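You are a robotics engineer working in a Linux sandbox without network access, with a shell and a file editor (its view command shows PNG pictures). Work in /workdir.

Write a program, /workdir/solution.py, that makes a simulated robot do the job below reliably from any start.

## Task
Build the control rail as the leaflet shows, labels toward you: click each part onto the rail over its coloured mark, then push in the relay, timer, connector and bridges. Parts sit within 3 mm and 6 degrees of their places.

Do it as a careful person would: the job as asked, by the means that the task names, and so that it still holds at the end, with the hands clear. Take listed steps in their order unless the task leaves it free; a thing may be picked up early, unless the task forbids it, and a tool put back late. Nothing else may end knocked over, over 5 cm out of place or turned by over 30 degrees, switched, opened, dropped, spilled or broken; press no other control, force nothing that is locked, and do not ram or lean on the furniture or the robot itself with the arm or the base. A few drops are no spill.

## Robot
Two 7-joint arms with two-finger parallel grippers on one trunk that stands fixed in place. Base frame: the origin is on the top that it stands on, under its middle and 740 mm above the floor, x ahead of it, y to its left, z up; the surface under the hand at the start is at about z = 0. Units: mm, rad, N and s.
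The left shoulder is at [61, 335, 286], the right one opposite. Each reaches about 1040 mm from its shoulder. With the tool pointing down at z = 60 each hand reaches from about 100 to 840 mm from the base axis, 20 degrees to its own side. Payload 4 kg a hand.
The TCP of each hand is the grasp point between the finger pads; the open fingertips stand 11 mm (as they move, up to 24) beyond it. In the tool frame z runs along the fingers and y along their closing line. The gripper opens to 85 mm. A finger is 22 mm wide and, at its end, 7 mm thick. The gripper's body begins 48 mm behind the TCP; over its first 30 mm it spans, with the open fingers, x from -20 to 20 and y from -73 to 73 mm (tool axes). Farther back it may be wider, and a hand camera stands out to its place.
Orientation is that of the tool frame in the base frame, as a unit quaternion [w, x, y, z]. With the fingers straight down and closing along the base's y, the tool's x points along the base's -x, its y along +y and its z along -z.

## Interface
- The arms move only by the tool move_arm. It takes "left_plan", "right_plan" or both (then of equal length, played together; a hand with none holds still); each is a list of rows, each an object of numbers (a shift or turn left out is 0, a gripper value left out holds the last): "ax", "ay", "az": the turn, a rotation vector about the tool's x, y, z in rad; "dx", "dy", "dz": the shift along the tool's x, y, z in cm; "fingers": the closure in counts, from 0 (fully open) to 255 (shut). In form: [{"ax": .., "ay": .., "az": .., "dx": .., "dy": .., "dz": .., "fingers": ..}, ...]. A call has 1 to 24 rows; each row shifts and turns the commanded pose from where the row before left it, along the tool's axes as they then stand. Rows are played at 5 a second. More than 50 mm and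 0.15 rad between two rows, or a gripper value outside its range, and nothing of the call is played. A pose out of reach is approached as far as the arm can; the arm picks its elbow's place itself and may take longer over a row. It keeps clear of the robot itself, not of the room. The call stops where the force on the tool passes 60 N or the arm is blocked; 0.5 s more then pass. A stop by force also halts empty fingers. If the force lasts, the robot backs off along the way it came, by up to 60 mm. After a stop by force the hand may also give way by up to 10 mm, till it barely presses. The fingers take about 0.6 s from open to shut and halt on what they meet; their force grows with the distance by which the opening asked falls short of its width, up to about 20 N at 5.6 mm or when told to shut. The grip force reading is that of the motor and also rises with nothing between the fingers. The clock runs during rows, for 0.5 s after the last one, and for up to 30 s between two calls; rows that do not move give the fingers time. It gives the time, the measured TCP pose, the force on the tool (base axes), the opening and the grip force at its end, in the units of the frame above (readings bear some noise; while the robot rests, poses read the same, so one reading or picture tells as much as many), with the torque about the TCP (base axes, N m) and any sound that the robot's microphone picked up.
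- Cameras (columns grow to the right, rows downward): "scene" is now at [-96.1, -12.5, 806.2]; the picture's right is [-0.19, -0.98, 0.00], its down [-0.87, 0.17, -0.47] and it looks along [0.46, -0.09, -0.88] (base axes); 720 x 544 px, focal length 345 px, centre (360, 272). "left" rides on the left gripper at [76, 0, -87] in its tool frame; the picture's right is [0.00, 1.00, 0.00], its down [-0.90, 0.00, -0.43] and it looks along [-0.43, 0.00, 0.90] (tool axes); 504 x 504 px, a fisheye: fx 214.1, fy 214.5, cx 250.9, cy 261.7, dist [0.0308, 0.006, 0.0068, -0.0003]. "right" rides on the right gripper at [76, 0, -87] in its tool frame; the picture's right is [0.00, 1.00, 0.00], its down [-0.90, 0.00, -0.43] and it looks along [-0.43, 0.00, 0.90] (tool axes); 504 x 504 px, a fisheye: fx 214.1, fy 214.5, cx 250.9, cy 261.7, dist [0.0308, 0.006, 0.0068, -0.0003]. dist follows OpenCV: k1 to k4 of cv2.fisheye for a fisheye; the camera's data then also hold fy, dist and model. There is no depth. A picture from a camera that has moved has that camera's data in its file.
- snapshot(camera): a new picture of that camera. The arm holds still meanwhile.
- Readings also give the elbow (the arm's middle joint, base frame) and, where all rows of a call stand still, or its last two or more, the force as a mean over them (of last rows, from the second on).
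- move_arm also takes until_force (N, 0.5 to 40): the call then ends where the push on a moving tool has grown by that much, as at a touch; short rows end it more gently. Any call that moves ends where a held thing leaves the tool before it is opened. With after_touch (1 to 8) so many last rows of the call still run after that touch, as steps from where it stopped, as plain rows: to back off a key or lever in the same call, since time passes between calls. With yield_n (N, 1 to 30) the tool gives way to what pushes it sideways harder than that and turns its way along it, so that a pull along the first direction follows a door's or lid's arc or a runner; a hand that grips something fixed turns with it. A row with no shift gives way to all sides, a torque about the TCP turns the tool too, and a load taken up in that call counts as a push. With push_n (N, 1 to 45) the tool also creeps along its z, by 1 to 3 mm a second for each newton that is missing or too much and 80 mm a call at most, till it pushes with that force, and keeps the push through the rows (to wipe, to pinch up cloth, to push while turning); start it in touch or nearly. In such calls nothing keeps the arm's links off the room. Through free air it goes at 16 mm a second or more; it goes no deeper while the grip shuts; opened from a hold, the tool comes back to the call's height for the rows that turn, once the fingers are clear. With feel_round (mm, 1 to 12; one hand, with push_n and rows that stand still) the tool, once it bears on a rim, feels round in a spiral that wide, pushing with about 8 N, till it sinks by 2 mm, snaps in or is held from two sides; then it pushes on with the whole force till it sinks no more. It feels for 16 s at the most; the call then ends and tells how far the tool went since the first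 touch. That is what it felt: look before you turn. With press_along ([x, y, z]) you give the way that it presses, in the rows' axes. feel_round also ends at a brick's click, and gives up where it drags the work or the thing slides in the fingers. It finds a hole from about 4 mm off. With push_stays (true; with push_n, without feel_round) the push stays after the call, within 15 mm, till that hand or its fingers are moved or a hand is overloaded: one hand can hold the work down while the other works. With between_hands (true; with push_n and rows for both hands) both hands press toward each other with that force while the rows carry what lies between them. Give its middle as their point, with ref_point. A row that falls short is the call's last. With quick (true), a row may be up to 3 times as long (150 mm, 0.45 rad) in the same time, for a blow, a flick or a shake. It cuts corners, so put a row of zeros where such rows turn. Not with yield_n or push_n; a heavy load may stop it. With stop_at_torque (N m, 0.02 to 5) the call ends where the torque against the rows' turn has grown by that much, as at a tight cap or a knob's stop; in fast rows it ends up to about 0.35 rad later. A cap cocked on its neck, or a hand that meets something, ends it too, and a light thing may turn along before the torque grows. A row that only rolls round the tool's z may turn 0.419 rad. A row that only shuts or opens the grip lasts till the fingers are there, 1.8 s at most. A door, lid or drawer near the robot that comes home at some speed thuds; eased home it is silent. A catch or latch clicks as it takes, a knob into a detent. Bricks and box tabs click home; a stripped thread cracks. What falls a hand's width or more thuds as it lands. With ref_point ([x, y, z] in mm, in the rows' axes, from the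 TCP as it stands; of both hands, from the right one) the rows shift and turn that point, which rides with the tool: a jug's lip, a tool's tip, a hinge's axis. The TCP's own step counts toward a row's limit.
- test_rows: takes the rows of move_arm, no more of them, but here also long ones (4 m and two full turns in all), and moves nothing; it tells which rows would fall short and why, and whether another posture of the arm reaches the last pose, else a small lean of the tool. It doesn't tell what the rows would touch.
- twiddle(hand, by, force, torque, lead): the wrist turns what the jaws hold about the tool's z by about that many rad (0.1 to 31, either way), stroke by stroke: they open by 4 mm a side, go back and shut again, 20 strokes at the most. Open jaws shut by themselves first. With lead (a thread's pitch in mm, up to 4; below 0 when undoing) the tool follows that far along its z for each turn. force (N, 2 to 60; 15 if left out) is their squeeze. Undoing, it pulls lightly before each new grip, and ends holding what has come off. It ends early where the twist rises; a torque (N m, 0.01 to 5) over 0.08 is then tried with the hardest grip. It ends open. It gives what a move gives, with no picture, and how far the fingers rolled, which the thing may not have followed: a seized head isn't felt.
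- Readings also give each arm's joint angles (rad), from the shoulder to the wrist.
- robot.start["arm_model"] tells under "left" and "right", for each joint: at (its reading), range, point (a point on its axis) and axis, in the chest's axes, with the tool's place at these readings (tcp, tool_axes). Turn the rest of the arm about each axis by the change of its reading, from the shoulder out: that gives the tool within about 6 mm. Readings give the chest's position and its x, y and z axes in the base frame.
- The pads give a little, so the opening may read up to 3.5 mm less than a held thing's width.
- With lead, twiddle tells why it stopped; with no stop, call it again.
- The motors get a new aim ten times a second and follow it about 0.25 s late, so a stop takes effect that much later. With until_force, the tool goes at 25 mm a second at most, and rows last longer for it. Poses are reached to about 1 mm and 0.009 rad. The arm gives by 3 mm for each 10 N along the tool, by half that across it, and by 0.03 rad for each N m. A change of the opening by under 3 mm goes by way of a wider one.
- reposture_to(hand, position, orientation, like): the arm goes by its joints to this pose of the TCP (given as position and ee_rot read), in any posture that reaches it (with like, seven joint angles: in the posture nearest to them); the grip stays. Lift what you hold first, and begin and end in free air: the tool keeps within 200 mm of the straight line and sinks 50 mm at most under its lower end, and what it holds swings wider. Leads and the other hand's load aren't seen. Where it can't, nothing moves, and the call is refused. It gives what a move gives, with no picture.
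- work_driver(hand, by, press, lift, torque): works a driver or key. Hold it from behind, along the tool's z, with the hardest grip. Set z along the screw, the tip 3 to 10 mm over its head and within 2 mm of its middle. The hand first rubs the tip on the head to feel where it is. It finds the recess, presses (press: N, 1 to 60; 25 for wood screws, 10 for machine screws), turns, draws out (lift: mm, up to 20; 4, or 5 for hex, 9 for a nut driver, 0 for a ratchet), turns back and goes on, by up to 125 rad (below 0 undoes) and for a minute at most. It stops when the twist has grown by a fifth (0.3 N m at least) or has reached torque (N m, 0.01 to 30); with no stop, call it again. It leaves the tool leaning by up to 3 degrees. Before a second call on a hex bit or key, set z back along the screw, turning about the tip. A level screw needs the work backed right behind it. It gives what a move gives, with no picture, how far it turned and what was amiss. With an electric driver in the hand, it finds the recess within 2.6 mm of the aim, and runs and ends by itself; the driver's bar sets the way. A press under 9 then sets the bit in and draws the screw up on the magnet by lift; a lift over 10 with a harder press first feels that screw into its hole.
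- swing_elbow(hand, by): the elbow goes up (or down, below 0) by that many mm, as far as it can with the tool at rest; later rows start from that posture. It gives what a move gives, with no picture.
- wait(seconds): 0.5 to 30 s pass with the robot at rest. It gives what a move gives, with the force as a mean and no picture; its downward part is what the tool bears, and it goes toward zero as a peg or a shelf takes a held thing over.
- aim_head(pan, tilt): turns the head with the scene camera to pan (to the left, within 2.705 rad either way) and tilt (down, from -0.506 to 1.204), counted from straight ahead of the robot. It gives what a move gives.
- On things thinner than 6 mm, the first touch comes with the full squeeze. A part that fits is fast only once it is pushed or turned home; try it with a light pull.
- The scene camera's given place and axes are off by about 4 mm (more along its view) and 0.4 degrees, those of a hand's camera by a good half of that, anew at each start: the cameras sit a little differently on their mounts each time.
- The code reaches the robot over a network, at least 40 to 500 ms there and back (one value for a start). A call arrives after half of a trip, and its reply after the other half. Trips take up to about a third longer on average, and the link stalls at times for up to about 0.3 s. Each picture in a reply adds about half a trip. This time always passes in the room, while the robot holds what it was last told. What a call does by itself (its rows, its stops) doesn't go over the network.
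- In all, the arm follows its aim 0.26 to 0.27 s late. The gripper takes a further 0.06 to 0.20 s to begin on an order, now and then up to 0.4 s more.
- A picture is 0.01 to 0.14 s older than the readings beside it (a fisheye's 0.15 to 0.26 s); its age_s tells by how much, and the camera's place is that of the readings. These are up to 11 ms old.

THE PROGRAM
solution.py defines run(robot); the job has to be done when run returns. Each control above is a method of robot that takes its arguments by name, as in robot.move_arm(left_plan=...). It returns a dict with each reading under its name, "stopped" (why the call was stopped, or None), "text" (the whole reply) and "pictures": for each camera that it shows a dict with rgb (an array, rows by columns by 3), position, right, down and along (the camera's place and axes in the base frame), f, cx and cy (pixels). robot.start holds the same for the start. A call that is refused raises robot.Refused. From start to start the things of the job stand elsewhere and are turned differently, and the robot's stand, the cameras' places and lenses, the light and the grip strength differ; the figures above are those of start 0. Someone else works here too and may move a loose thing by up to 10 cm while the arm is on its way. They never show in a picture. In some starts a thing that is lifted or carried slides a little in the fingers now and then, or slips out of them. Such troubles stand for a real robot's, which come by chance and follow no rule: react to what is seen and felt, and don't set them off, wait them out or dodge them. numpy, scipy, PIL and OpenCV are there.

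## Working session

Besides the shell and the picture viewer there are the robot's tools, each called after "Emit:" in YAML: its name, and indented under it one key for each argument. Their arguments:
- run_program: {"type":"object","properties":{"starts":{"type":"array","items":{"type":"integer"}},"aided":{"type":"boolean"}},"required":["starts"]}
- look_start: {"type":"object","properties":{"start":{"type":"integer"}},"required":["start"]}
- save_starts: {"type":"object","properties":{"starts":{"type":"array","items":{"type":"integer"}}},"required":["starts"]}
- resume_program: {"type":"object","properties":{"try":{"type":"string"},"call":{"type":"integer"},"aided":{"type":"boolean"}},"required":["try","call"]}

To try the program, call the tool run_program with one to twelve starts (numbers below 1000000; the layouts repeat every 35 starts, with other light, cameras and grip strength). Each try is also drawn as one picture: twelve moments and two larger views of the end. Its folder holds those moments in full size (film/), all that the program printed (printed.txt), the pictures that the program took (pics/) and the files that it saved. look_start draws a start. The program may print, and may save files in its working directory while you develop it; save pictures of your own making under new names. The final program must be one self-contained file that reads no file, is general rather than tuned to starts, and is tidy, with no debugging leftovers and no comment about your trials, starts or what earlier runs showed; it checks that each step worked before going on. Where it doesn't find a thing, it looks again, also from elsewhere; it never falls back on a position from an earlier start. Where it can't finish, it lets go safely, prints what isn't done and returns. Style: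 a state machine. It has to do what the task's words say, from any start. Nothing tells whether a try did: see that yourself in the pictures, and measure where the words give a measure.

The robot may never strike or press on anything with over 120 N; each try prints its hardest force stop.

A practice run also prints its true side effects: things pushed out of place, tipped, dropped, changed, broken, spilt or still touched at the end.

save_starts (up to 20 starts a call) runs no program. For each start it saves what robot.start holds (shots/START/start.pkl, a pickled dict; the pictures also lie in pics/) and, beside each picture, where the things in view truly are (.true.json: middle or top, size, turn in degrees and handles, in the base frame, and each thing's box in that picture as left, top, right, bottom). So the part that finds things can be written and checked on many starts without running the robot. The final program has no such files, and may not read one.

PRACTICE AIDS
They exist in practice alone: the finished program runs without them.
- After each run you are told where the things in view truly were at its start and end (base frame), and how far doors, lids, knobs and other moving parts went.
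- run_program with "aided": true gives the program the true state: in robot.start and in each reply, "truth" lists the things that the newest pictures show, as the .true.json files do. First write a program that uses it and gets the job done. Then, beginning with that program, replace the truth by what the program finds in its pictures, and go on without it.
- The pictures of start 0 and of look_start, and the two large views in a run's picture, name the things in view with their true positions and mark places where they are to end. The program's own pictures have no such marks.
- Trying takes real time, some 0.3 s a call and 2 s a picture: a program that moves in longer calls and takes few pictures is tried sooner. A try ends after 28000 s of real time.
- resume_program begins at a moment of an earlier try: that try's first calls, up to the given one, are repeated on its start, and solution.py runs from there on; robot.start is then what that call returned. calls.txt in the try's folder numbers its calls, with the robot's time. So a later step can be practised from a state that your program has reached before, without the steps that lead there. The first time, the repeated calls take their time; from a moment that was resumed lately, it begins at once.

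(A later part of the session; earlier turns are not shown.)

```bash
cd /workdir && wc -l src/*.py && cat src/h_motion.py
```

```text
   223 src/a_geometry.py
   133 src/b_parts.py
    51 src/c_gripper.py
   131 src/d_view.py
   156 src/e_search.py
   126 src/f_room.py
   287 src/g_bench.py
   376 src/h_motion.py
   295 src/i_plan.py
   102 src/j_look.py
   428 src/k_job.py
  2308 total


# -------------------------------------------------------------------------------------- motion

UPPER_ARM, FOREARM, HAND = 420.8, 314.4, 309.5
CRUISE = 99.    # the height at which the lowest point of a hand or its load travels
STIFFNESS = np.array([6.7, 6.7, 2.3])    # of an upright tool, in N for each mm
FOLDS = [(.45, 1.55), (.05, 1.95), (-.2, 1.8), (-.45, 1.9)]    # of shoulder and elbow, to pass things by
WRIST_TO_TOOL = np.diag([-1., -1., 1.])


class Setback(Exception):
    """A step did not go as planned."""


class Refusal(Setback):
    """The robot would not carry out a call."""


def chain_of_balls(a, b, radius, step=25.):
    return Balls(np.linspace(a, b, 1 + math.ceil(np.linalg.norm(np.subtract(b, a)) / step)), radius)


MAST = [Thing(Shape([box((-130, 80), 58, 40, 112)], step=0)),
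        Balls([(0, 0, z) for z in (0, 15, 30)], 53.), chain_of_balls((-15, 0, 110), (-150, 0, 760), 32.),
        Balls([(-115, 0, 810)], 95.)]
BEHIND_MAST = Thing(Shape([box((-900, -100), 30, 0, 1200)], step=0))    # no arm is to reach round the mast


def gap_to(centres, radii, obstacles, enough):
    """Least distance between a set of spheres and the obstacles, capped at enough."""
    middle = (centres.min(0) + centres.max(0)) / 2
    extent = (length(centres - middle) + radii).max()
    least = enough
    for obstacle in obstacles:
        if obstacle.distance(middle[None])[0] - extent < least:
            least = min(least, float((obstacle.distance(centres) - radii).min()))
    return least


def zyz(M):
    return np.stack([np.arctan2(M[:, 1, 2], M[:, 0, 2]), np.arccos(np.clip(M[:, 2, 2], -1, 1)),
                     np.arctan2(M[:, 2, 1], -M[:, 2, 0])], 1)


class Arm:
    """One arm's readings, kinematics and body."""

    def __init__(self, rig, name):
        self.rig, self.name = rig, name
        left = name == 'left'
        self.shoulder = np.array([60., 330. if left else -330., 285.7])
        self.signs = np.array([-1, 1, 1, 1, 1, 1, 1] if left else [1, 1, -1, 1, -1, 1, -1])
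        self.limits = np.array(rig.robot.start['arm_model'][name]['range'])
        self.column = chain_of_balls(self.shoulder * (1, 1, 0), self.shoulder, 51., 18.)
        self.mount = np.eye(4)    # how the camera sits off its given place
        self.load = None          # the held part, with its pose in the tool frame
        self.seen = None          # the same part as the hand's camera first showed it
        self.width = 0.           # its width between the pads

    def read(self, key):
        return np.array(self.rig.reading[f'{self.name}_{key}'], float)

    @property
    def tool(self):
        return pose(self.read('position'), Rotation.from_quat(np.roll(self.read('ee_rot'), -1)).as_matrix())

    @property
    def joints(self):
        return self.read('joint angles')

    @property
    def gap(self):
        return float(np.clip(self.read('finger_gap'), 0, 85))

    @property
    def held(self):
        """The held part in the base frame."""
        return Part(self.load.kind, self.tool @ self.load.pose)

    def links(self, joints):
        """Elbows, wrists and tool poses for rows of joint angles."""
        a = np.degrees(np.atleast_2d(joints) * self.signs).T
        upper = rot('z', a[0]) @ rot('y', a[1]) @ rot('z', a[2])
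        fore = upper @ rot('y', a[3])
        T = np.tile(np.eye(4), (len(upper), 1, 1))
        T[:, :3, :3] = fore @ rot('z', a[4]) @ rot('y', a[5]) @ rot('z', a[6]) @ WRIST_TO_TOOL
        elbow = self.shoulder + UPPER_ARM * upper[:, :, 2]
        wrist = elbow + FOREARM * fore[:, :, 2]
        T[:, :3, 3] = wrist + HAND * T[:, :3, 2]
        return elbow, wrist, T

    def postures(self, T):
        """All joint angles that put the tool at T, and how awkward each of them is."""
        wrist = T[:3, 3] - HAND * T[:3, 2]
        span = float(length(wrist - self.shoulder))
        if not 240 < span < 722:
            return np.zeros((0, 7)), np.zeros(0)
        axis = (wrist - self.shoulder) / span
        along = (UPPER_ARM ** 2 - FOREARM ** 2 + span ** 2) / (2 * span)
        top = unit(UP - axis * axis[2])
        swing = np.radians(np.arange(-72., 73, 4) + 1e-3)[:, None]
        elbow = self.shoulder + along * axis + math.sqrt(UPPER_ARM ** 2 - along ** 2) * (
            top * np.cos(swing) + np.cross(axis, top) * np.sin(swing))
        upper, fore = unit(elbow - self.shoulder), unit(wrist - elbow)
        hinge = unit(np.cross(upper, fore))
        first = zyz(np.stack([np.cross(hinge, upper), hinge, upper], 2))
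        last = zyz(np.stack([np.cross(hinge, fore), hinge, fore], 1) @ T[:3, :3] @ WRIST_TO_TOOL)
        bend = np.arccos((upper * fore).sum(1))[:, None]
        both = [[angles, angles * (1, -1, 1) + (np.pi, 0, np.pi)] for angles in (first, last)]
        q = np.concatenate([np.hstack([a, bend, b]) for a, b in itertools.product(*both)]) * self.signs
        q = (q + np.pi) % (2 * np.pi) - np.pi
        room = np.minimum(q - self.limits[:, 0], self.limits[:, 1] - q).min(1)
        cost = (np.tile(abs(swing[:, 0]), 4) + .5 * abs(q[:, 2]) + .25 * q[:, 4] ** 2 + 5 * np.maximum(0, .35 - room)
                + 3 * np.maximum(0, .35 - abs(q[:, 5])) + .8 * (q[:, 5] < 0) + np.maximum(0, abs(q[:, 0]) - 1.8))
        keep = room > .07
        return q[keep], cost[keep]

    def follow(self, joints, T):
        """The posture that reaches a near pose T from the given one, or None."""
        q, _ = self.postures(T)
        change = abs(q - joints).max(1, initial=0)
        return q[change.argmin()] if len(q) and change.min() < .9 else None

    def limb(self, joints):
        """Spheres round the links down to the gripper, for rows of joint angles."""
        elbow, wrist, T = self.links(joints)
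        chains = [np.linspace(self.shoulder + 0 * elbow, elbow, 10)[1:], np.linspace(elbow, wrist, 9)[1:],
                  np.linspace(wrist, T[:, :3, 3] - 150 * T[:, :3, 2], 6)[1:]]
        return np.concatenate(chains).transpose(1, 0, 2), np.repeat([56., 52., 47.], [9, 8, 5]), T

    def body(self, joints=None):
        """The whole arm above its column, roughly, as an obstacle."""
        centres, radii, T = self.limb(self.joints if joints is None else joints)
        hand = placed(T[0], [(0, 35, -55), (0, -35, -55), (0, 0, -5), (0, 0, -105), (68, 0, -110), (55, 0, -155)])
        return Balls(np.concatenate([centres[0], hand]), np.r_[radii, 44, 44, 54, 48, 32, 48])

    def hand(self):
        return hand_balls(self.gap, self.load)

    def stops(self, goal, effort, random):
        """The present posture, the goal, and postures by which a route between them may lead."""
        start, hand = self.joints, self.hand()
        line, lift = np.linspace(start, goal, 5), np.array([0, -1, 0, -1 / 3, 0, 1, 0])
        stops = [q + share * lift for q in line for share in (.06, .15, .3)]
        stops += [np.array([q[0], q2, 0, q4, 0, np.pi - q2 - q4, q[6]]) for q in line for q2, q4 in FOLDS]
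        stops += list(start + random.random((effort, 1)) * (goal - start) + random.normal(.2 * lift, .35, (effort, 7)))
        for q, T in list(zip(stops, self.links(stops)[2]))[2::2] if self.load else ():
            stops += [self.follow(q, raised(T, CRUISE + 25 - hand.bottom(T)))]
        stops = np.clip([q for q in stops if q is not None], self.limits[:, 0] + .1, self.limits[:, 1] - .1)
        return np.array([start, goal, *stops])

    def peril(self, stops):
        """For the way between each two postures, how badly a load would fall: from high up or beside the trunk."""
        ways = np.linspace(stops[:, None], stops, 4)
        x, _, z = self.links(ways.reshape(-1, 7))[2][:, :3, 3].T
        return (np.maximum(z - 160, 0) / 40 + np.maximum(140 - x, 0) / 50).reshape(ways.shape[:3]).mean(0)

    def clearance(self, joints, hand, obstacles, floor=None, enough=40.):
        """Least distance from the obstacles, and from the level floor, over rows of joint angles."""
        limbs, radii, tools = self.limb(joints)
        hands = hand.centres @ tools[:, :3, :3].transpose(0, 2, 1) + tools[:, None, :3, 3]
        least = enough if floor is None else min(enough, float((hands[..., 2] - hand.radii).min() - floor))
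        least = gap_to(limbs.reshape(-1, 3), np.tile(radii, len(limbs)), obstacles, least)
        least = gap_to(limbs[:, -7:].reshape(-1, 3), np.tile(radii[-7:], len(limbs)), [self.column], least)
        for i in range(0, len(hands), 4):
            some = hands[i:i + 4]
            least = gap_to(some.reshape(-1, 3), np.tile(hand.radii, len(some)), [self.column] + obstacles, least)
        return least


def way_out(T):
    """The most upward direction in the plane of the pads."""
    return unit(UP - T[:3, 1] * T[2, 1])


def sweep(a, b):
    return np.linspace(a, b, 2 + int(abs(b - a).max() / .07))


class Rig:
    """The robot's two arms, moved clear of each other and of the room."""

    def __init__(self, robot):
        self.robot, self.reading = robot, robot.start
        self.arms = [Arm(self, 'left'), Arm(self, 'right')]
        self.room = []                # walls and other tall things
        self.snaps = self.pops = 0    # how often a latch was heard to take, and to let go

    def other(self, arm):
        return self.arms[arm is self.arms[0]]

    def fixtures(self, arm):
        return self.room + MAST + [BEHIND_MAST, self.other(arm).column]

    def call(self, control, **arguments):
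        try:
            self.reading = getattr(self.robot, control)(**arguments)
        except self.robot.Refused as refusal:
            raise Refusal(f'{control} was refused: {refusal}')
        heard = ' '.join(line for line in self.reading['text'].splitlines() if line.startswith('heard'))
        self.snaps += heard.count('snap') + heard.count('click')
        self.pops += heard.count('pop')
        return self.reading

    def look(self, arm):
        picture = self.robot.snapshot(camera=arm.name)['pictures'][arm.name]
        bodies = MAST + [a.column for a in self.arms] + [self.other(arm).body()]
        return View(picture, arm.mount, arm.tool, arm.gap, bodies)

    def head_view(self, reply):
        """The head camera's view in a reply, in which the arms hide what is behind them."""
        return View(reply['pictures']['scene'], bodies=[body for arm in self.arms for body in (arm.column, arm.body())])

    def best_posture(self, arm, T, hand, margin=10.):
        """A good posture for the pose T that is clear of the fixtures, and its cost; or None."""
        q, cost = arm.postures(T)
        fixtures = self.fixtures(arm)
        if not len(q) or gap_to(placed(T, hand.centres), hand.radii, fixtures + [arm.column], margin) < margin:
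            return None
        change = abs(q - arm.joints)
        cost = cost + .12 * change.max(1) + .6 * change[:, 2:6].max(1) * bool(arm.load)
        for i in np.argsort(cost)[[0, *range(1, min(len(q), 36), 3)]]:
            centres, radii, _ = arm.limb(q[i])
            if gap_to(centres[0], radii, fixtures, margin + 8) >= margin + 8:
                return q[i], cost[i]
        return None

    def route(self, arm, goal, obstacles, shunned=(), effort=16):
        """Postures that lead to the goal by straight lines in the joints, not first to a shunned one; or None."""
        hand, floor = arm.hand(), CRUISE - 15
        need = min([15.] + [arm.clearance(q, hand, obstacles, floor) - 3 for q in (arm.joints, goal)])
        stops, passable = arm.stops(goal, effort, np.random.default_rng(len(shunned))), set()

        def clear(postures):
            return arm.clearance(postures, hand, obstacles, floor, need) >= need

        cost = (abs(stops[:, None] - stops).max(2) + .5) * (1 + arm.peril(stops) if arm.load else 1)
        for q in shunned:
            cost[0, abs(stops - q).max(1) < .2] = np.inf
        while True:
            before, way = dijkstra(cost, indices=0, return_predecessors=True)[1], [1]
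            if before[1] < 0:
                return None
            while way[0]:
                way.insert(0, before[way[0]])
            for a, b in set(zip(way, way[1:])) - passable:
                path = sweep(stops[a], stops[b])
                if not clear(stops[b]):
                    cost[:, b] = np.inf
                elif not (clear(path[::4]) and clear(path)):
                    cost[a, b] = cost[b, a] = np.inf
                else:
                    passable.add((a, b))
                    continue
                break
            else:
                return list(stops[way])

    def make_way(self, arm, postures):
        """Folds the other arm away if it stands near any of these postures."""
        other = self.other(arm)

        def distance(joints):
            return gap_to(*swept, [other.body(joints)], 200.)

        bodies = [arm.body(q) for q in postures]
        swept = np.concatenate([b.centres for b in bodies]), np.concatenate([b.radii for b in bodies])
        if distance(other.joints) > 45:
            return
        roll, turn = other.joints[6], other.joints[0]
        parks = [np.array([q1, q2, 0, q4, 0, np.pi - q2 - q4, roll])
                 for q1 in np.arange(-2.8, 2.9, .4) for q2, q4 in ((-.2, 2.05), (.15, 1.75))]
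        obstacles = self.fixtures(other)
        parks = [q for q in parks if other.clearance(q, other.hand(), obstacles) > 20]
        parks.sort(key=lambda q: 2 * abs(q[0] - turn) + abs(q[0]) + 5 * (q[0] > 1.3) - min(distance(q), 130) / 12)
        for park in parks[:8]:
            if distance(park) > 20 and self.go(other, park, obstacles + [arm.body()]):
                return

    def swing(self, arm, a, b, T=None):
        """Moves an arm from one posture to another, in pieces that are straight enough for the robot."""
        path = arm.links(sweep(a, b))[2][:, :3, 3]
        stray = length(path - np.linspace(path[0], path[-1], len(path))).max()
        sag = min(path[0, 2], path[-1, 2]) - path[:, 2].min()
        pieces = 1 + int(math.sqrt(max(stray / 130, sag / 25)))
        for i, q in enumerate(np.linspace(a, b, pieces + 1)[1:], 1):
            target = T if T is not None and i == pieces else arm.links(q)[2][0]
            reply = self.call('reposture_to', hand=arm.name, position=target[:3, 3].tolist(), like=q.tolist(),
                              orientation=np.roll(Rotation.from_matrix(target[:3, :3]).as_quat(), 1).tolist())
            if reply['stopped']:
                raise Setback(f'the {arm.name} arm was stopped: {reply["stopped"]}')

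    def go(self, arm, goal, obstacles, T=None):
        """Takes an arm to a posture, by another route where the robot refuses one. Tells whether it got there."""
        shunned = []
        while len(shunned) < 5:
            way = self.route(arm, goal, obstacles, shunned) or self.route(arm, goal, obstacles, shunned, 120)
            if not way:
                break
            try:
                for a, b in zip(way, way[1:]):
                    self.swing(arm, a, b, T if b is way[-1] else None)
                return True
            except Refusal:
                shunned.append(b)
        return False

    def travel(self, arm, T, joints=None, beside=False):
        """Takes the tool to T through free air. With beside, the other arm stays where it is."""
        if joints is None:
            found = self.best_posture(arm, T, arm.hand())
            if not found:
                raise Setback(f'the {arm.name} arm cannot reach {T[:3, 3].round()}')
            joints = found[0]
        fixtures = self.fixtures(arm)
        if not beside:
            way = self.route(arm, joints, fixtures) or [arm.joints, joints]
            self.make_way(arm, [q for a, b in zip(way, way[1:]) for q in sweep(a, b)[::2]] + [joints])
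        if not self.go(arm, joints, fixtures + [self.other(arm).body()], T):
            raise Setback(f'the {arm.name} arm finds no way to {T[:3, 3].round()}')

    def shift(self, arm, move, turn=np.zeros(3), step=30., rest=0, gap=None, **options):
        """Moves the tool in a straight line by a shift and a rotation vector (rad), both in base axes."""
        R = arm.tool[:3, :3]
        n = max(1, math.ceil(length(np.asarray(move, float)) / step), math.ceil(length(turn) / .12))
        twist = R.T @ turn / n
        rows = []
        for _ in range(n):
            rows.append(dict(zip(('dx', 'dy', 'dz', 'ax', 'ay', 'az'), np.r_[R.T @ move / n / 10, twist].tolist())))
            R = R @ Rotation.from_rotvec(twist).as_matrix()
        if gap is not None:
            rows[0]['fingers'] = closure(gap)
        rows += [{'dz': 0.}] * rest
        for i in range(0, len(rows), 24):
            reply = self.call('move_arm', **{f'{arm.name}_plan': rows[i:i + 24]}, **options)
            if reply['stopped']:
                break
        return reply

    def glide(self, arm, T, **options):
        """Moves the tool in a straight line to T."""
        reply = self.shift(arm, *offset(arm.tool, T), **options)
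        if reply['stopped'] or length((T - arm.tool)[:3, 3]) > 8:
            cause = reply['stopped'] or 'it fell short'
            raise Setback(f'the {arm.name} hand did not get to {T[:3, 3].round()}: {cause}')

    def creep(self, arm, T, stride, **options):
        """Glides to T in several calls, each of which makes up for the error of the one before."""
        back = (arm.tool - T)[:3, 3]
        for share in np.linspace(1, 0, 1 + math.ceil(length(back) / stride))[1:]:
            self.glide(arm, pose(back * share) @ T, **options)

    def settle(self, arm, T, tolerance):
        """Corrects the tool's pose in small steps."""
        for gain in (.75, .55, .45):
            move, turn = offset(arm.tool, T)
            if length(move) < tolerance and length(turn) < .015 * tolerance:
                break
            self.shift(arm, gain * move, gain * turn)

    def withdraw(self, arm):
        """Takes a hand up to where it can travel."""
        for step, most in ((7, 22), (20, 150), (20, 150)):
            lack, way = CRUISE - arm.hand().bottom(arm.tool), way_out(arm.tool)
            if lack > 4:
                reply = self.shift(arm, way * min(lack / way[2], most), step=step, rest=most > 22)
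                if reply['stopped']:
                    raise Setback(f'the {arm.name} hand was stopped on its way up: {reply["stopped"]}')

    def grip(self, arm, gap):
        return self.call('move_arm', **{f'{arm.name}_plan': [{'fingers': closure(gap)}]})

    def rest(self, arm):
        """Lets the arm come to rest, as it has to for a picture."""
        return self.shift(arm, np.zeros(3))
```

```bash
cd /workdir && cat src/k_job.py
```

```text
# ---------------------------------------------------------------------------- the state machine

HAND_ROOM = Shape([box(44, 96, -SEAT, 60)], step=0)    # what has to be free round a part's place
SNUG = .5    # a socket, which its latch does not centre, is aimed so much toward its neighbour
RAIL_TRIES = [(0, 0), (-1.2, 0), (1.2, 0), (0, 1.5), (0, -1.5)]    # aims along and across the rail
PLUG_TRIES = [(0, 0), (1.5, 0), (-1.5, 0), (0, 1.4), (0, -1.4), (3, 0), (-3, 0)]


def slip(a, b):
    """How far two poses of a held part differ across the hand camera's line of sight."""
    faces = a.shape.middle + np.r_[np.eye(3), -np.eye(3)] * a.shape.size / 2
    return abs((placed(a.pose, faces) - placed(b.pose, faces)) @ unit(np.cross((0, 1, 0), a.middle - CAMERA))).max()


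class Job:
    """Each state is a method that returns the next one. A Setback leads to the state recover."""

    def __init__(self, robot):
        self.rig = Rig(robot)
        self.bench = self.lookout = self.planner = None
        self.views, self.surveys = [], 0    # of the bench as it was found
        self.pick = self.arm = None     # the plan in progress and the arm at work
        self.lost_at = None             # where the bench is not as it was known
        self.found = []                 # the parts that the last search turned up
        self.reseats = 0
        self.plans = self.setbacks = self.searches = 0    # within the present step

    def run(self):
        state = self.find_room
        while state:
            try:
                state = state()
            except Setback as setback:
                print(f'Setback: {setback}.')
                state = self.recover

    @property
    def step(self):
        return min(set(range(len(KIT) + 1)) - {part.step for part in self.bench.fitted})

    @property
    def goal(self):
        """The pose that the present step's part is to have."""
        board, fitted, step = self.bench.board.pose, self.bench.fitted, self.step
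        if step >= len(ON_RAIL):
            _, hosts, seat = PLUGS[step - len(ON_RAIL)]
            return board @ pose(np.mean([local(board, fitted[i].pose[:3, 3]) for i in hosts], 0) + seat)
        return board @ pose((MARKS[step], 0, SEAT))

    @property
    def unlatched(self):
        """Whether fewer latches hold, going by the sounds, than parts with a latch are fitted."""
        return self.rig.snaps - self.rig.pops < sum(part.kind not in BRIDGES for part in self.bench.fitted)

    def check_load(self, arm):
        if abs(arm.gap - arm.width) > 3:
            raise Setback(f'the {arm.load.kind.name} has slipped from the grip')

    def check_grip(self, arm, view):
        """Makes sure that a held part sits in the hand as it should, and has not slid since it was first seen there."""
        self.check_load(arm)
        seen, first = self.lookout.find_load(arm, view), arm.seen
        leeway = (2.1 if first else 3.2) * (1 + self.setbacks / 5)
        if slip(seen, first or arm.load) > leeway or first and seen.support * leeway < first.support:
            raise Setback(f'the {seen.kind.name} has slid in the hand')
        arm.seen = first or seen

    def check_board(self, view, held=()):
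        if not self.bench.follow_board([view], held):
            self.lost_at = self.bench.board.middle
            raise Setback('the board is not where it was')

    # ----- getting to know the bench

    def find_room(self):
        for aim in (None, (0, 1.1), (.35, 1.), (-.35, 1.2)):
            if aim:
                self.rig.call('aim_head', pan=aim[0], tilt=aim[1])
            view = self.rig.head_view(self.rig.robot.snapshot(camera='scene') if aim else self.rig.robot.start)
            board = find_board(view)
            if board is not None:
                board, _ = fit(BOARD, board, [view])
                table = find_table(view, board)
                self.bench = Bench(table, Thing(BOARD, board), [], find_leaflet(view, board, table))
                self.rig.room = self.bench.tall
                self.lookout, self.planner = Lookout(self.rig, self.bench), Planner(self.rig, self.bench)
                return self.calibrate
        print('The board was not found.')
        return self.let_go

    def calibrate(self):
        for arm in self.rig.arms:
            views = next(filter(None, (self.lookout.calibrate(arm, twist) for twist in (0, 20, -20, 40))), None)
            if not views:
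                print(f'The {arm.name} camera could not be matched with the board.')
                return self.let_go
            self.views += views
        return self.survey

    def survey(self):
        """Looks over the whole table for the trays, from other places where that fails, and then for the parts."""
        bench, views = self.bench, self.views
        views += self.lookout.scan(bench.board.middle, 600, 195. - 20 * self.surveys, shift=27. * self.surveys)
        self.surveys += 1
        rough = [pose(middle, bench.board.pose[:3, :3]) for middle in dark_squares(views, bench.cells, bench.tall[1:])]
        bench.trays = fit_trays(rough, views)
        if not bench.trays and self.surveys < 3:
            return self.survey
        if not bench.trays:
            print('The trays were not found.')
            return self.let_go
        bench.find_parts([bench.balance(view) for view in views],
                         [(bench.spots, VIVID, False), (bench.spots, KINDS, False), (bench.pockets, KINDS, False),
                          (bench.faint_spots, KINDS, False)])
        return self.plan

    def search(self):
        """Looks for the step's part: where it was lost, where something like it was seen, then everywhere."""
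        bench, kind = self.bench, KIT[self.step]
        leads = [lead for lead in bench.leads if lead.kind is kind]
        if self.lost_at is not None:
            views, self.lost_at = self.lookout.scan(self.lost_at, 170, 170., 3), None
        elif leads:
            lead = max(leads, key=lambda part: part.score)
            bench.leads.remove(lead)
            views = self.lookout.scan(lead.middle, 45, 125., 3)
        elif self.searches < 3:
            self.searches += 1
            bench.refuted = bench.refuted if self.searches < 3 else []
            views = self.lookout.scan(bench.board.middle, 750, 215. - 25 * self.searches, shift=27. * self.searches)
        else:
            print(f'The {kind.name} was not found.')
            return self.let_go
        bench.review(views)
        known = list(bench.loose)
        bench.find_parts(views, [(bench.spots, KINDS, False), (bench.spots, [kind], True),
                                 (bench.pockets, [kind], False), (bench.faint_spots, [kind], False),
                                 (bench.tops, [kind], False), (bench.tops, [kind], True)])
        self.found = [part for part in bench.loose if part not in known]
        return self.plan

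    # ----- fetching a part

    def plan(self):
        """Chooses the next pick: of a part on the step's place, of the step's part, or of one that hems it in."""
        if self.unlatched and self.reseats < 4:
            return self.reseat
        self.plans += 1
        if self.step == len(KIT) or self.plans > 30:
            return self.let_go
        kind, goal, loose = KIT[self.step], self.goal, self.bench.loose
        parts = [part for part in loose if part.kind is kind]
        if not parts or kind in self.bench.missing() and not self.searches:
            return self.search
        in_the_way = [part for part in loose if Thing(HAND_ROOM, goal).distance(part.corners).min() < 0]
        crowd = [other for other in loose if any(0 < length(other.middle - part.middle) < 90 for part in parts)]
        urgent = [part for part in parts if part in in_the_way] or [part for part in parts if part in self.found]
        strays = [part for part in in_the_way if part not in parts]
        choices = [(strays, True), (urgent, False), (parts, False), (crowd, True)]
        picks = (self.planner.pick(some, goal, aside) for some, aside in choices)
        self.pick = next(filter(None, picks), None)
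        if not self.pick:
            self.lost_at = parts[self.setbacks % len(parts)].middle
            raise Setback(f'there is no way to pick up the {kind.name}')
        self.arm = self.pick.arm
        return self.approach

    def approach(self):
        """Goes over the part and makes sure that it is still there."""
        arm, part, reach = self.arm, self.pick.part, self.pick.reach
        self.planner.failed.append((arm, reach.tool))
        if arm.gap < 80:
            self.rig.grip(arm, 85)
        self.rig.travel(arm, reach.hover, reach.joints)
        self.rig.rest(arm)
        before = part.corners
        if not self.bench.confirm(part, [self.lookout.look(arm)]) and self.bench.refute(part) != 3:
            self.bench.loose.remove(part)
            self.lost_at = part.middle
            raise Setback(f'the {part.kind.name} is not where it was')
        if length(part.corners - before).max() > 5:
            self.planner.failed.pop()
            return self.plan
        return self.grasp

    def grasp(self):
        rig, arm, part, grip = self.rig, self.arm, self.pick.part, self.pick.grip
        T = part.pose @ grip.tool
        way = way_out(T)
        tips = placed(T, [(x, 0, tip_reach(grip.opening)) for x in (-11, 11)])
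        clear = pose(way * ((part.corners @ way).max() - (tips @ way).min() + 7)) @ T
        self.lost_at = part.middle
        rig.glide(arm, clear, gap=grip.opening, until_force=8)
        rig.settle(arm, clear, 1.5)
        rig.creep(arm, pose(way * 3) @ T, 16, step=3, until_force=6)
        rig.glide(arm, T)
        rig.settle(arm, T, .9)
        rig.grip(arm, 0)
        least = max(grip.width - 7, 2) if self.pick.purpose == 'set_down' else grip.width - 4
        if not least < arm.gap < grip.span + 3:
            if self.bench.refute(part) > 1:
                self.bench.loose.remove(part)
            raise Setback(f'the fingers closed to {arm.gap:.0f} mm on the {part.kind.name}')
        self.bench.loose.remove(part)
        arm.load, arm.width, arm.seen = squeezed(Part(part.kind, inv(arm.tool) @ part.pose)), arm.gap, None
        self.lost_at = None
        if self.pick.purpose != 'set_down':
            self.check_grip(arm, self.lookout.look(arm))
        rig.withdraw(arm)
        self.check_load(arm)
        self.planner.failed.pop()
        return getattr(self, self.pick.purpose)

    def set_down(self):
        """Stands the held part on a free spot, from where it can be picked up better."""
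        rig, arm = self.rig, self.arm
        reach = self.planner.setting_down(arm, arm.load, arm.width, self.goal)
        if not reach:
            raise Setback(f'there is no way to set the {arm.load.kind.name} down')
        self.planner.failed.append((arm, reach.tool))
        rig.travel(arm, reach.hover, reach.joints)
        self.check_load(arm)
        if not rig.shift(arm, *offset(arm.tool, raised(reach.tool, 13)), until_force=5)['stopped']:
            rig.shift(arm, -24 * UP, step=1.2, until_force=2.5)
        self.check_load(arm)
        if (arm.tool - reach.tool)[2, 3] > 20:
            self.lost_at = reach.tool[:3, 3]
            raise Setback(f'something is in the way of the {arm.load.kind.name}')
        self.planner.failed.pop()
        self.planner.used.append(reach.tool[:3, 3])
        self.bench.loose.append(settled(arm.held))
        rig.grip(arm, arm.width + 12)
        arm.load = None
        rig.withdraw(arm)
        return self.plan if self.lost_at is None else self.search

    def hand_over(self):
        """Passes a bridge to the other hand, which takes it by its flat faces."""
        rig, giver, taker = self.rig, self.arm, self.rig.other(self.arm)
        meeting = self.planner.meeting(giver, giver.load, giver.width)
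        if not meeting:
            raise Setback('there is no place to hand the bridge over')
        offer, take = meeting
        self.planner.failed.append((giver, offer.tool))
        rig.travel(giver, offer.tool, offer.joints)
        rig.grip(taker, 26)
        rig.travel(taker, take.hover, take.joints, beside=True)
        self.check_grip(giver, self.lookout.look(giver))
        T = giver.tool @ inv(offer.tool) @ take.tool
        rig.glide(taker, T @ pose((0, 0, -18)), until_force=6)
        rig.creep(taker, T @ pose((0, 0, -2)), 9, step=3, until_force=4)
        rig.glide(taker, T)
        rig.settle(taker, T, .8)
        rig.grip(taker, 0)
        if not 6 < taker.gap < 11:
            raise Setback('the other hand missed the bridge')
        load = squeezed(Part(giver.load.kind, inv(taker.tool) @ giver.held.pose))
        rig.grip(giver, giver.width + 16)
        giver.load, taker.load, taker.width, taker.seen, self.arm = None, load, taker.gap, None, taker
        rig.glide(giver, giver.tool @ pose((0, 0, -25)), step=8)
        rig.glide(giver, giver.tool @ pose((0, 0, -70)))
        self.check_grip(taker, self.lookout.look(taker))
        taker.load = Part(load.kind, pose((taker.seen.middle - load.middle) * (1, 0, 1)) @ load.pose)
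        self.planner.failed.pop()
        return self.carry

    # ----- fitting a part

    def sight(self):
        """Looks at the held part and the board. Gives the tool pose that seats the part."""
        arm = self.arm
        view = self.lookout.look(arm)
        self.check_grip(arm, view)
        self.check_board(view, [arm.held])
        return min((self.goal @ twin @ inv(arm.load.pose) for twin in arm.load.kind.twins),
                   key=lambda T: angle_of(inv(arm.tool) @ T))

    def carry(self):
        """Takes the held part over its place."""
        arm = self.arm
        reach = self.planner.mounting(arm, arm.load, arm.width, self.goal)
        if not reach:
            raise Setback(f'the {arm.load.kind.name} cannot be fitted with this grip')
        self.planner.failed.append((arm, reach.tool))
        self.rig.travel(arm, reach.hover, reach.joints)
        self.rig.rest(arm)
        self.check_load(arm)
        self.planner.failed.pop()
        T = self.sight()
        if length((T - reach.tool)[:3, 3]) > 4 or angle_of(inv(T) @ reach.tool) > 4:
            raise Setback('the board has moved')
        self.rig.creep(arm, self.lead_in(4, 18) @ T, 26, until_force=6)
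        self.rig.rest(arm)
        return self.insert

    def lead_in(self, gap, height):
        """The shift from a part's place to above it; on the rail, with a gap to its neighbour."""
        return pose(self.bench.board.pose[:3, 0] * gap * (self.step < len(ON_RAIL)) + UP * height)

    def insert(self):
        """Presses the part home; where it sticks, tries again a little to the side."""
        arm, T = self.arm, self.sight()
        for x, y in RAIL_TRIES if self.step < len(ON_RAIL) else PLUG_TRIES:
            snug = SNUG * (arm.load.kind in SOCKETS)
            aim = pose(self.bench.board.pose[:3, :2] @ (x - snug, y)) @ T
            self.rig.glide(arm, self.lead_in(1.2 + snug, 14) @ aim)
            if self.press(aim):
                return self.release
            self.rig.shift(arm, UP * (14 - (arm.tool - T)[2, 3]), step=5, rest=1)
            self.check_grip(arm, self.lookout.look(arm))
        raise Setback(f'the {arm.load.kind.name} does not go in')

    def press(self, T):
        """Lowers the tool onto T in small steps, giving way to what pushes it aside. Tells whether the part is home."""
        rig, arm = self.rig, self.arm
        rig.shift(arm, np.zeros(3), rest=3)
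        free, snaps, force = arm.read('force'), rig.snaps, np.zeros(3)
        for _ in range(30):
            move, turn = offset(arm.tool, T)
            error, drag, touching = length(move[:2]), length(force[:2]), force[2] > 2 or rig.snaps > snaps
            if drag > 3:
                aside = force * (1 - 1.5 / drag) / STIFFNESS
            else:
                aside = move * min(.7, .9 / error) if error > .6 and drag < 1.8 and not touching else np.zeros(3)
            rig.shift(arm, (*aside[:2], -2), turn * (0 if touching else .6), rest=2)
            self.check_load(arm)
            force, height = arm.read('force') - free, (arm.tool - T)[2, 3]
            if height < -6 or force[2] > (13 if height > 7 else 7 if rig.snaps > snaps and height < 1.5 else 20):
                break
        rig.shift(arm, force / STIFFNESS * (.6, .6, .9))
        return rig.snaps > snaps or arm.load.kind in BRIDGES and height < 4

    def release(self):
        arm, part = self.arm, Part(self.arm.load.kind, self.goal)
        self.rig.grip(arm, arm.width + 6)
        part.step, arm.load = self.step, None
        self.bench.fitted.append(part)
        self.rig.withdraw(arm)
        self.rig.grip(arm, 85)
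        return self.verify

    def verify(self):
        """Measures where a socket sits, and makes sure that the bridges, which do not click, are in their holes."""
        bench, part = self.bench, self.bench.fitted[-1]
        view = self.lookout.look(self.arm)
        self.check_board(view)
        T, support = fit(part.shape, part.pose, [view], bench.fitted[:-1], reach=(3, 2))
        shift = local(part.pose, T[:3, 3])
        seen = support > .3 and length(shift) < 3.5
        if seen and part.kind in SOCKETS:
            part.pose = part.pose @ pose(shift * (.7, 0, 0))
        for bridge in [other for other in bench.fitted if other.kind in BRIDGES]:
            if colour_match(bridge.kind, bridge.pose, [view]) < -.1 or bridge is part and not seen:
                bench.fitted.remove(bridge)
                self.lost_at = bridge.middle
                raise Setback(f'the {bridge.kind.name} is not in its holes')
        self.plans = self.setbacks = self.searches = 0
        self.planner.failed, self.planner.used, bench.refuted = [], [], []
        return self.plan

    def reseat(self):
        """Presses on the fitted parts, the last one first, until every latch that let go has taken again."""
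        rig, along = self.rig, self.bench.board.pose[:3, 0]
        self.reseats += 1
        for part in self.bench.fitted[::-1]:
            arm, reach = self.unlatched and self.planner.pressing(part) or (None, None)
            if arm:
                rig.grip(arm, 0)
                rig.travel(arm, reach.hover, reach.joints)
                rig.creep(arm, raised(reach.tool, 8), 26, until_force=6)
                rig.shift(arm, -20 * UP, step=1.2, until_force=15)
                for way in (1, -2, 1) * (self.reseats > 1):
                    rig.shift(arm, along * way)
                rig.withdraw(arm)
                rig.grip(arm, 85)
        return self.plan

    # ----- setbacks and the end

    def recover(self):
        """Frees the hands. A part that is still held is set down, to be gripped anew."""
        rig = self.rig
        self.setbacks += 1
        if self.bench is None or self.setbacks > 14:
            return self.let_go
        for arm in rig.arms:
            if arm.load:
                rig.grip(arm, 0)
                arm.width = arm.gap
                if arm.gap < 1.5:
                    self.lost_at, arm.load = arm.tool[:3, 3], None
            if not arm.load and arm.read('grip_force') > 5:
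                rig.grip(arm, arm.gap + 12)
        for arm in rig.arms:
            if not arm.load and length((arm.tool - rig.other(arm).tool)[:3, 3]) < 90:
                rig.shift(arm, -70 * arm.tool[:3, 2], step=12)
            rig.withdraw(arm)
        self.arm = next((arm for arm in rig.arms if arm.load), None)
        return self.set_down if self.arm else self.plan if self.lost_at is None else self.search

    def let_go(self):
        """Lowers what is still held onto whatever is below it, and lifts the hands clear."""
        for arm in self.rig.arms:
            with contextlib.suppress(Setback):
                if arm.load:
                    self.rig.shift(arm, -UP * (arm.held.corners[:, 2].min() + 10), step=3, until_force=3)
                if arm.load or arm.read('grip_force') > 5:
                    self.rig.grip(arm, arm.gap + 12)
                    arm.load = None
                self.rig.withdraw(arm)
                if arm.tool[2, 3] < 150:
                    self.rig.shift(arm, 50 * UP)
        return self.report

    def report(self):
        fitted = self.bench.fitted if self.bench else []
        left = Counter(kind.name for kind in KIT) - Counter(part.kind.name for part in fitted)
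        faults = ['not fitted: ' + ', '.join(left.elements())] * bool(left)
        faults += [f'the {part.kind.name} is off its mark' for part, mark in zip(fitted, MARKS)
                   if abs(local(self.bench.board.pose, part.pose[:3, 3])[0] - mark) > 3]
        faults += ['a latch has let go'] * bool(fitted and self.unlatched)
        print('Not done: ' + '; '.join(faults) + '.' if faults else 'The control rail is built.')


def run(robot):
    Job(robot).run()
```

```bash
cd /workdir && cat runs/040_start3519/printed.txt | head -20; wc -l runs/040_start3519/calls.txt; tail -150 runs/040_start3519/calls.txt | cut -c1-220 | head -70
```

```text
Setback: something is in the way of the teal socket.
Setback: something is in the way of the teal socket.
Setback: something is in the way of the teal socket.
Setback: something is in the way of the teal socket.
Setback: something is in the way of the teal socket.
Setback: something is in the way of the teal socket.
Setback: something is in the way of the teal socket.
Setback: something is in the way of the teal socket.
Setback: something is in the way of the teal socket.
Setback: something is in the way of the teal socket.
Setback: something is in the way of the teal socket.
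Setback: something is in the way of the teal socket.
Setback: something is in the way of the teal socket.
Setback: something is in the way of the teal socket.
Setback: something is in the way of the teal socket.
Not done: not fitted: teal socket, grey terminal, grey terminal, grey terminal, grey terminal, blue terminal, blue terminal, green terminal, green terminal, end stop, relay, timer, connector, red bridge, red bridge, blue bridge.
279 runs/040_start3519/calls.txt
130 221.8 s move_arm
131 223.0 s move_arm
132 224.2 s move_arm
133 225.4 s move_arm
134 226.6 s move_arm
135 227.8 s move_arm
136 228.6 s move_arm
137 229.8 s move_arm
138 231.2 s move_arm
139 232.2 s move_arm
140 233.5 s move_arm
141 233.6 s snapshot
142 238.0 s reposture_to
143 238.8 s move_arm
144 238.9 s snapshot
145 241.8 s move_arm
146 243.4 s move_arm
147 244.2 s move_arm
148 245.0 s move_arm
149 246.8 s move_arm
150 246.9 s snapshot
151 248.4 s move_arm
152 250.0 s move_arm
153 253.9 s reposture_to
154 254.7 s move_arm
155 254.8 s snapshot
156 256.6 s move_arm
157 258.2 s move_arm
158 259.6 s move_arm
159 260.4 s move_arm
160 260.5 s snapshot
161 261.5 s move_arm
162 262.9 s move_arm
163 264.1 s move_arm
164 265.3 s move_arm
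165 266.5 s move_arm
166 267.8 s move_arm
167 269.0 s move_arm
168 270.2 s move_arm
169 271.4 s move_arm
170 272.6 s move_arm
171 273.8 s move_arm
172 274.6 s move_arm
173 275.9 s move_arm
174 277.3 s move_arm
175 278.7 s move_arm
176 279.9 s move_arm
177 280.0 s snapshot
178 285.6 s reposture_to
179 287.2 s reposture_to
180 288.0 s move_arm
181 288.1 s snapshot
182 291.3 s move_arm
183 292.9 s move_arm
184 294.5 s move_arm
185 295.3 s move_arm
186 297.1 s move_arm
187 298.5 s move_arm
188 300.1 s move_arm
189 306.5 s reposture_to
190 314.8 s reposture_to
191 319.9 s reposture_to
192 324.0 s move_arm
193 324.9 s move_arm
194 326.3 s move_arm
195 327.7 s move_arm
196 329.6 s reposture_to
197 333.7 s move_arm
198 334.5 s move_arm
199 335.9 s move_arm
```

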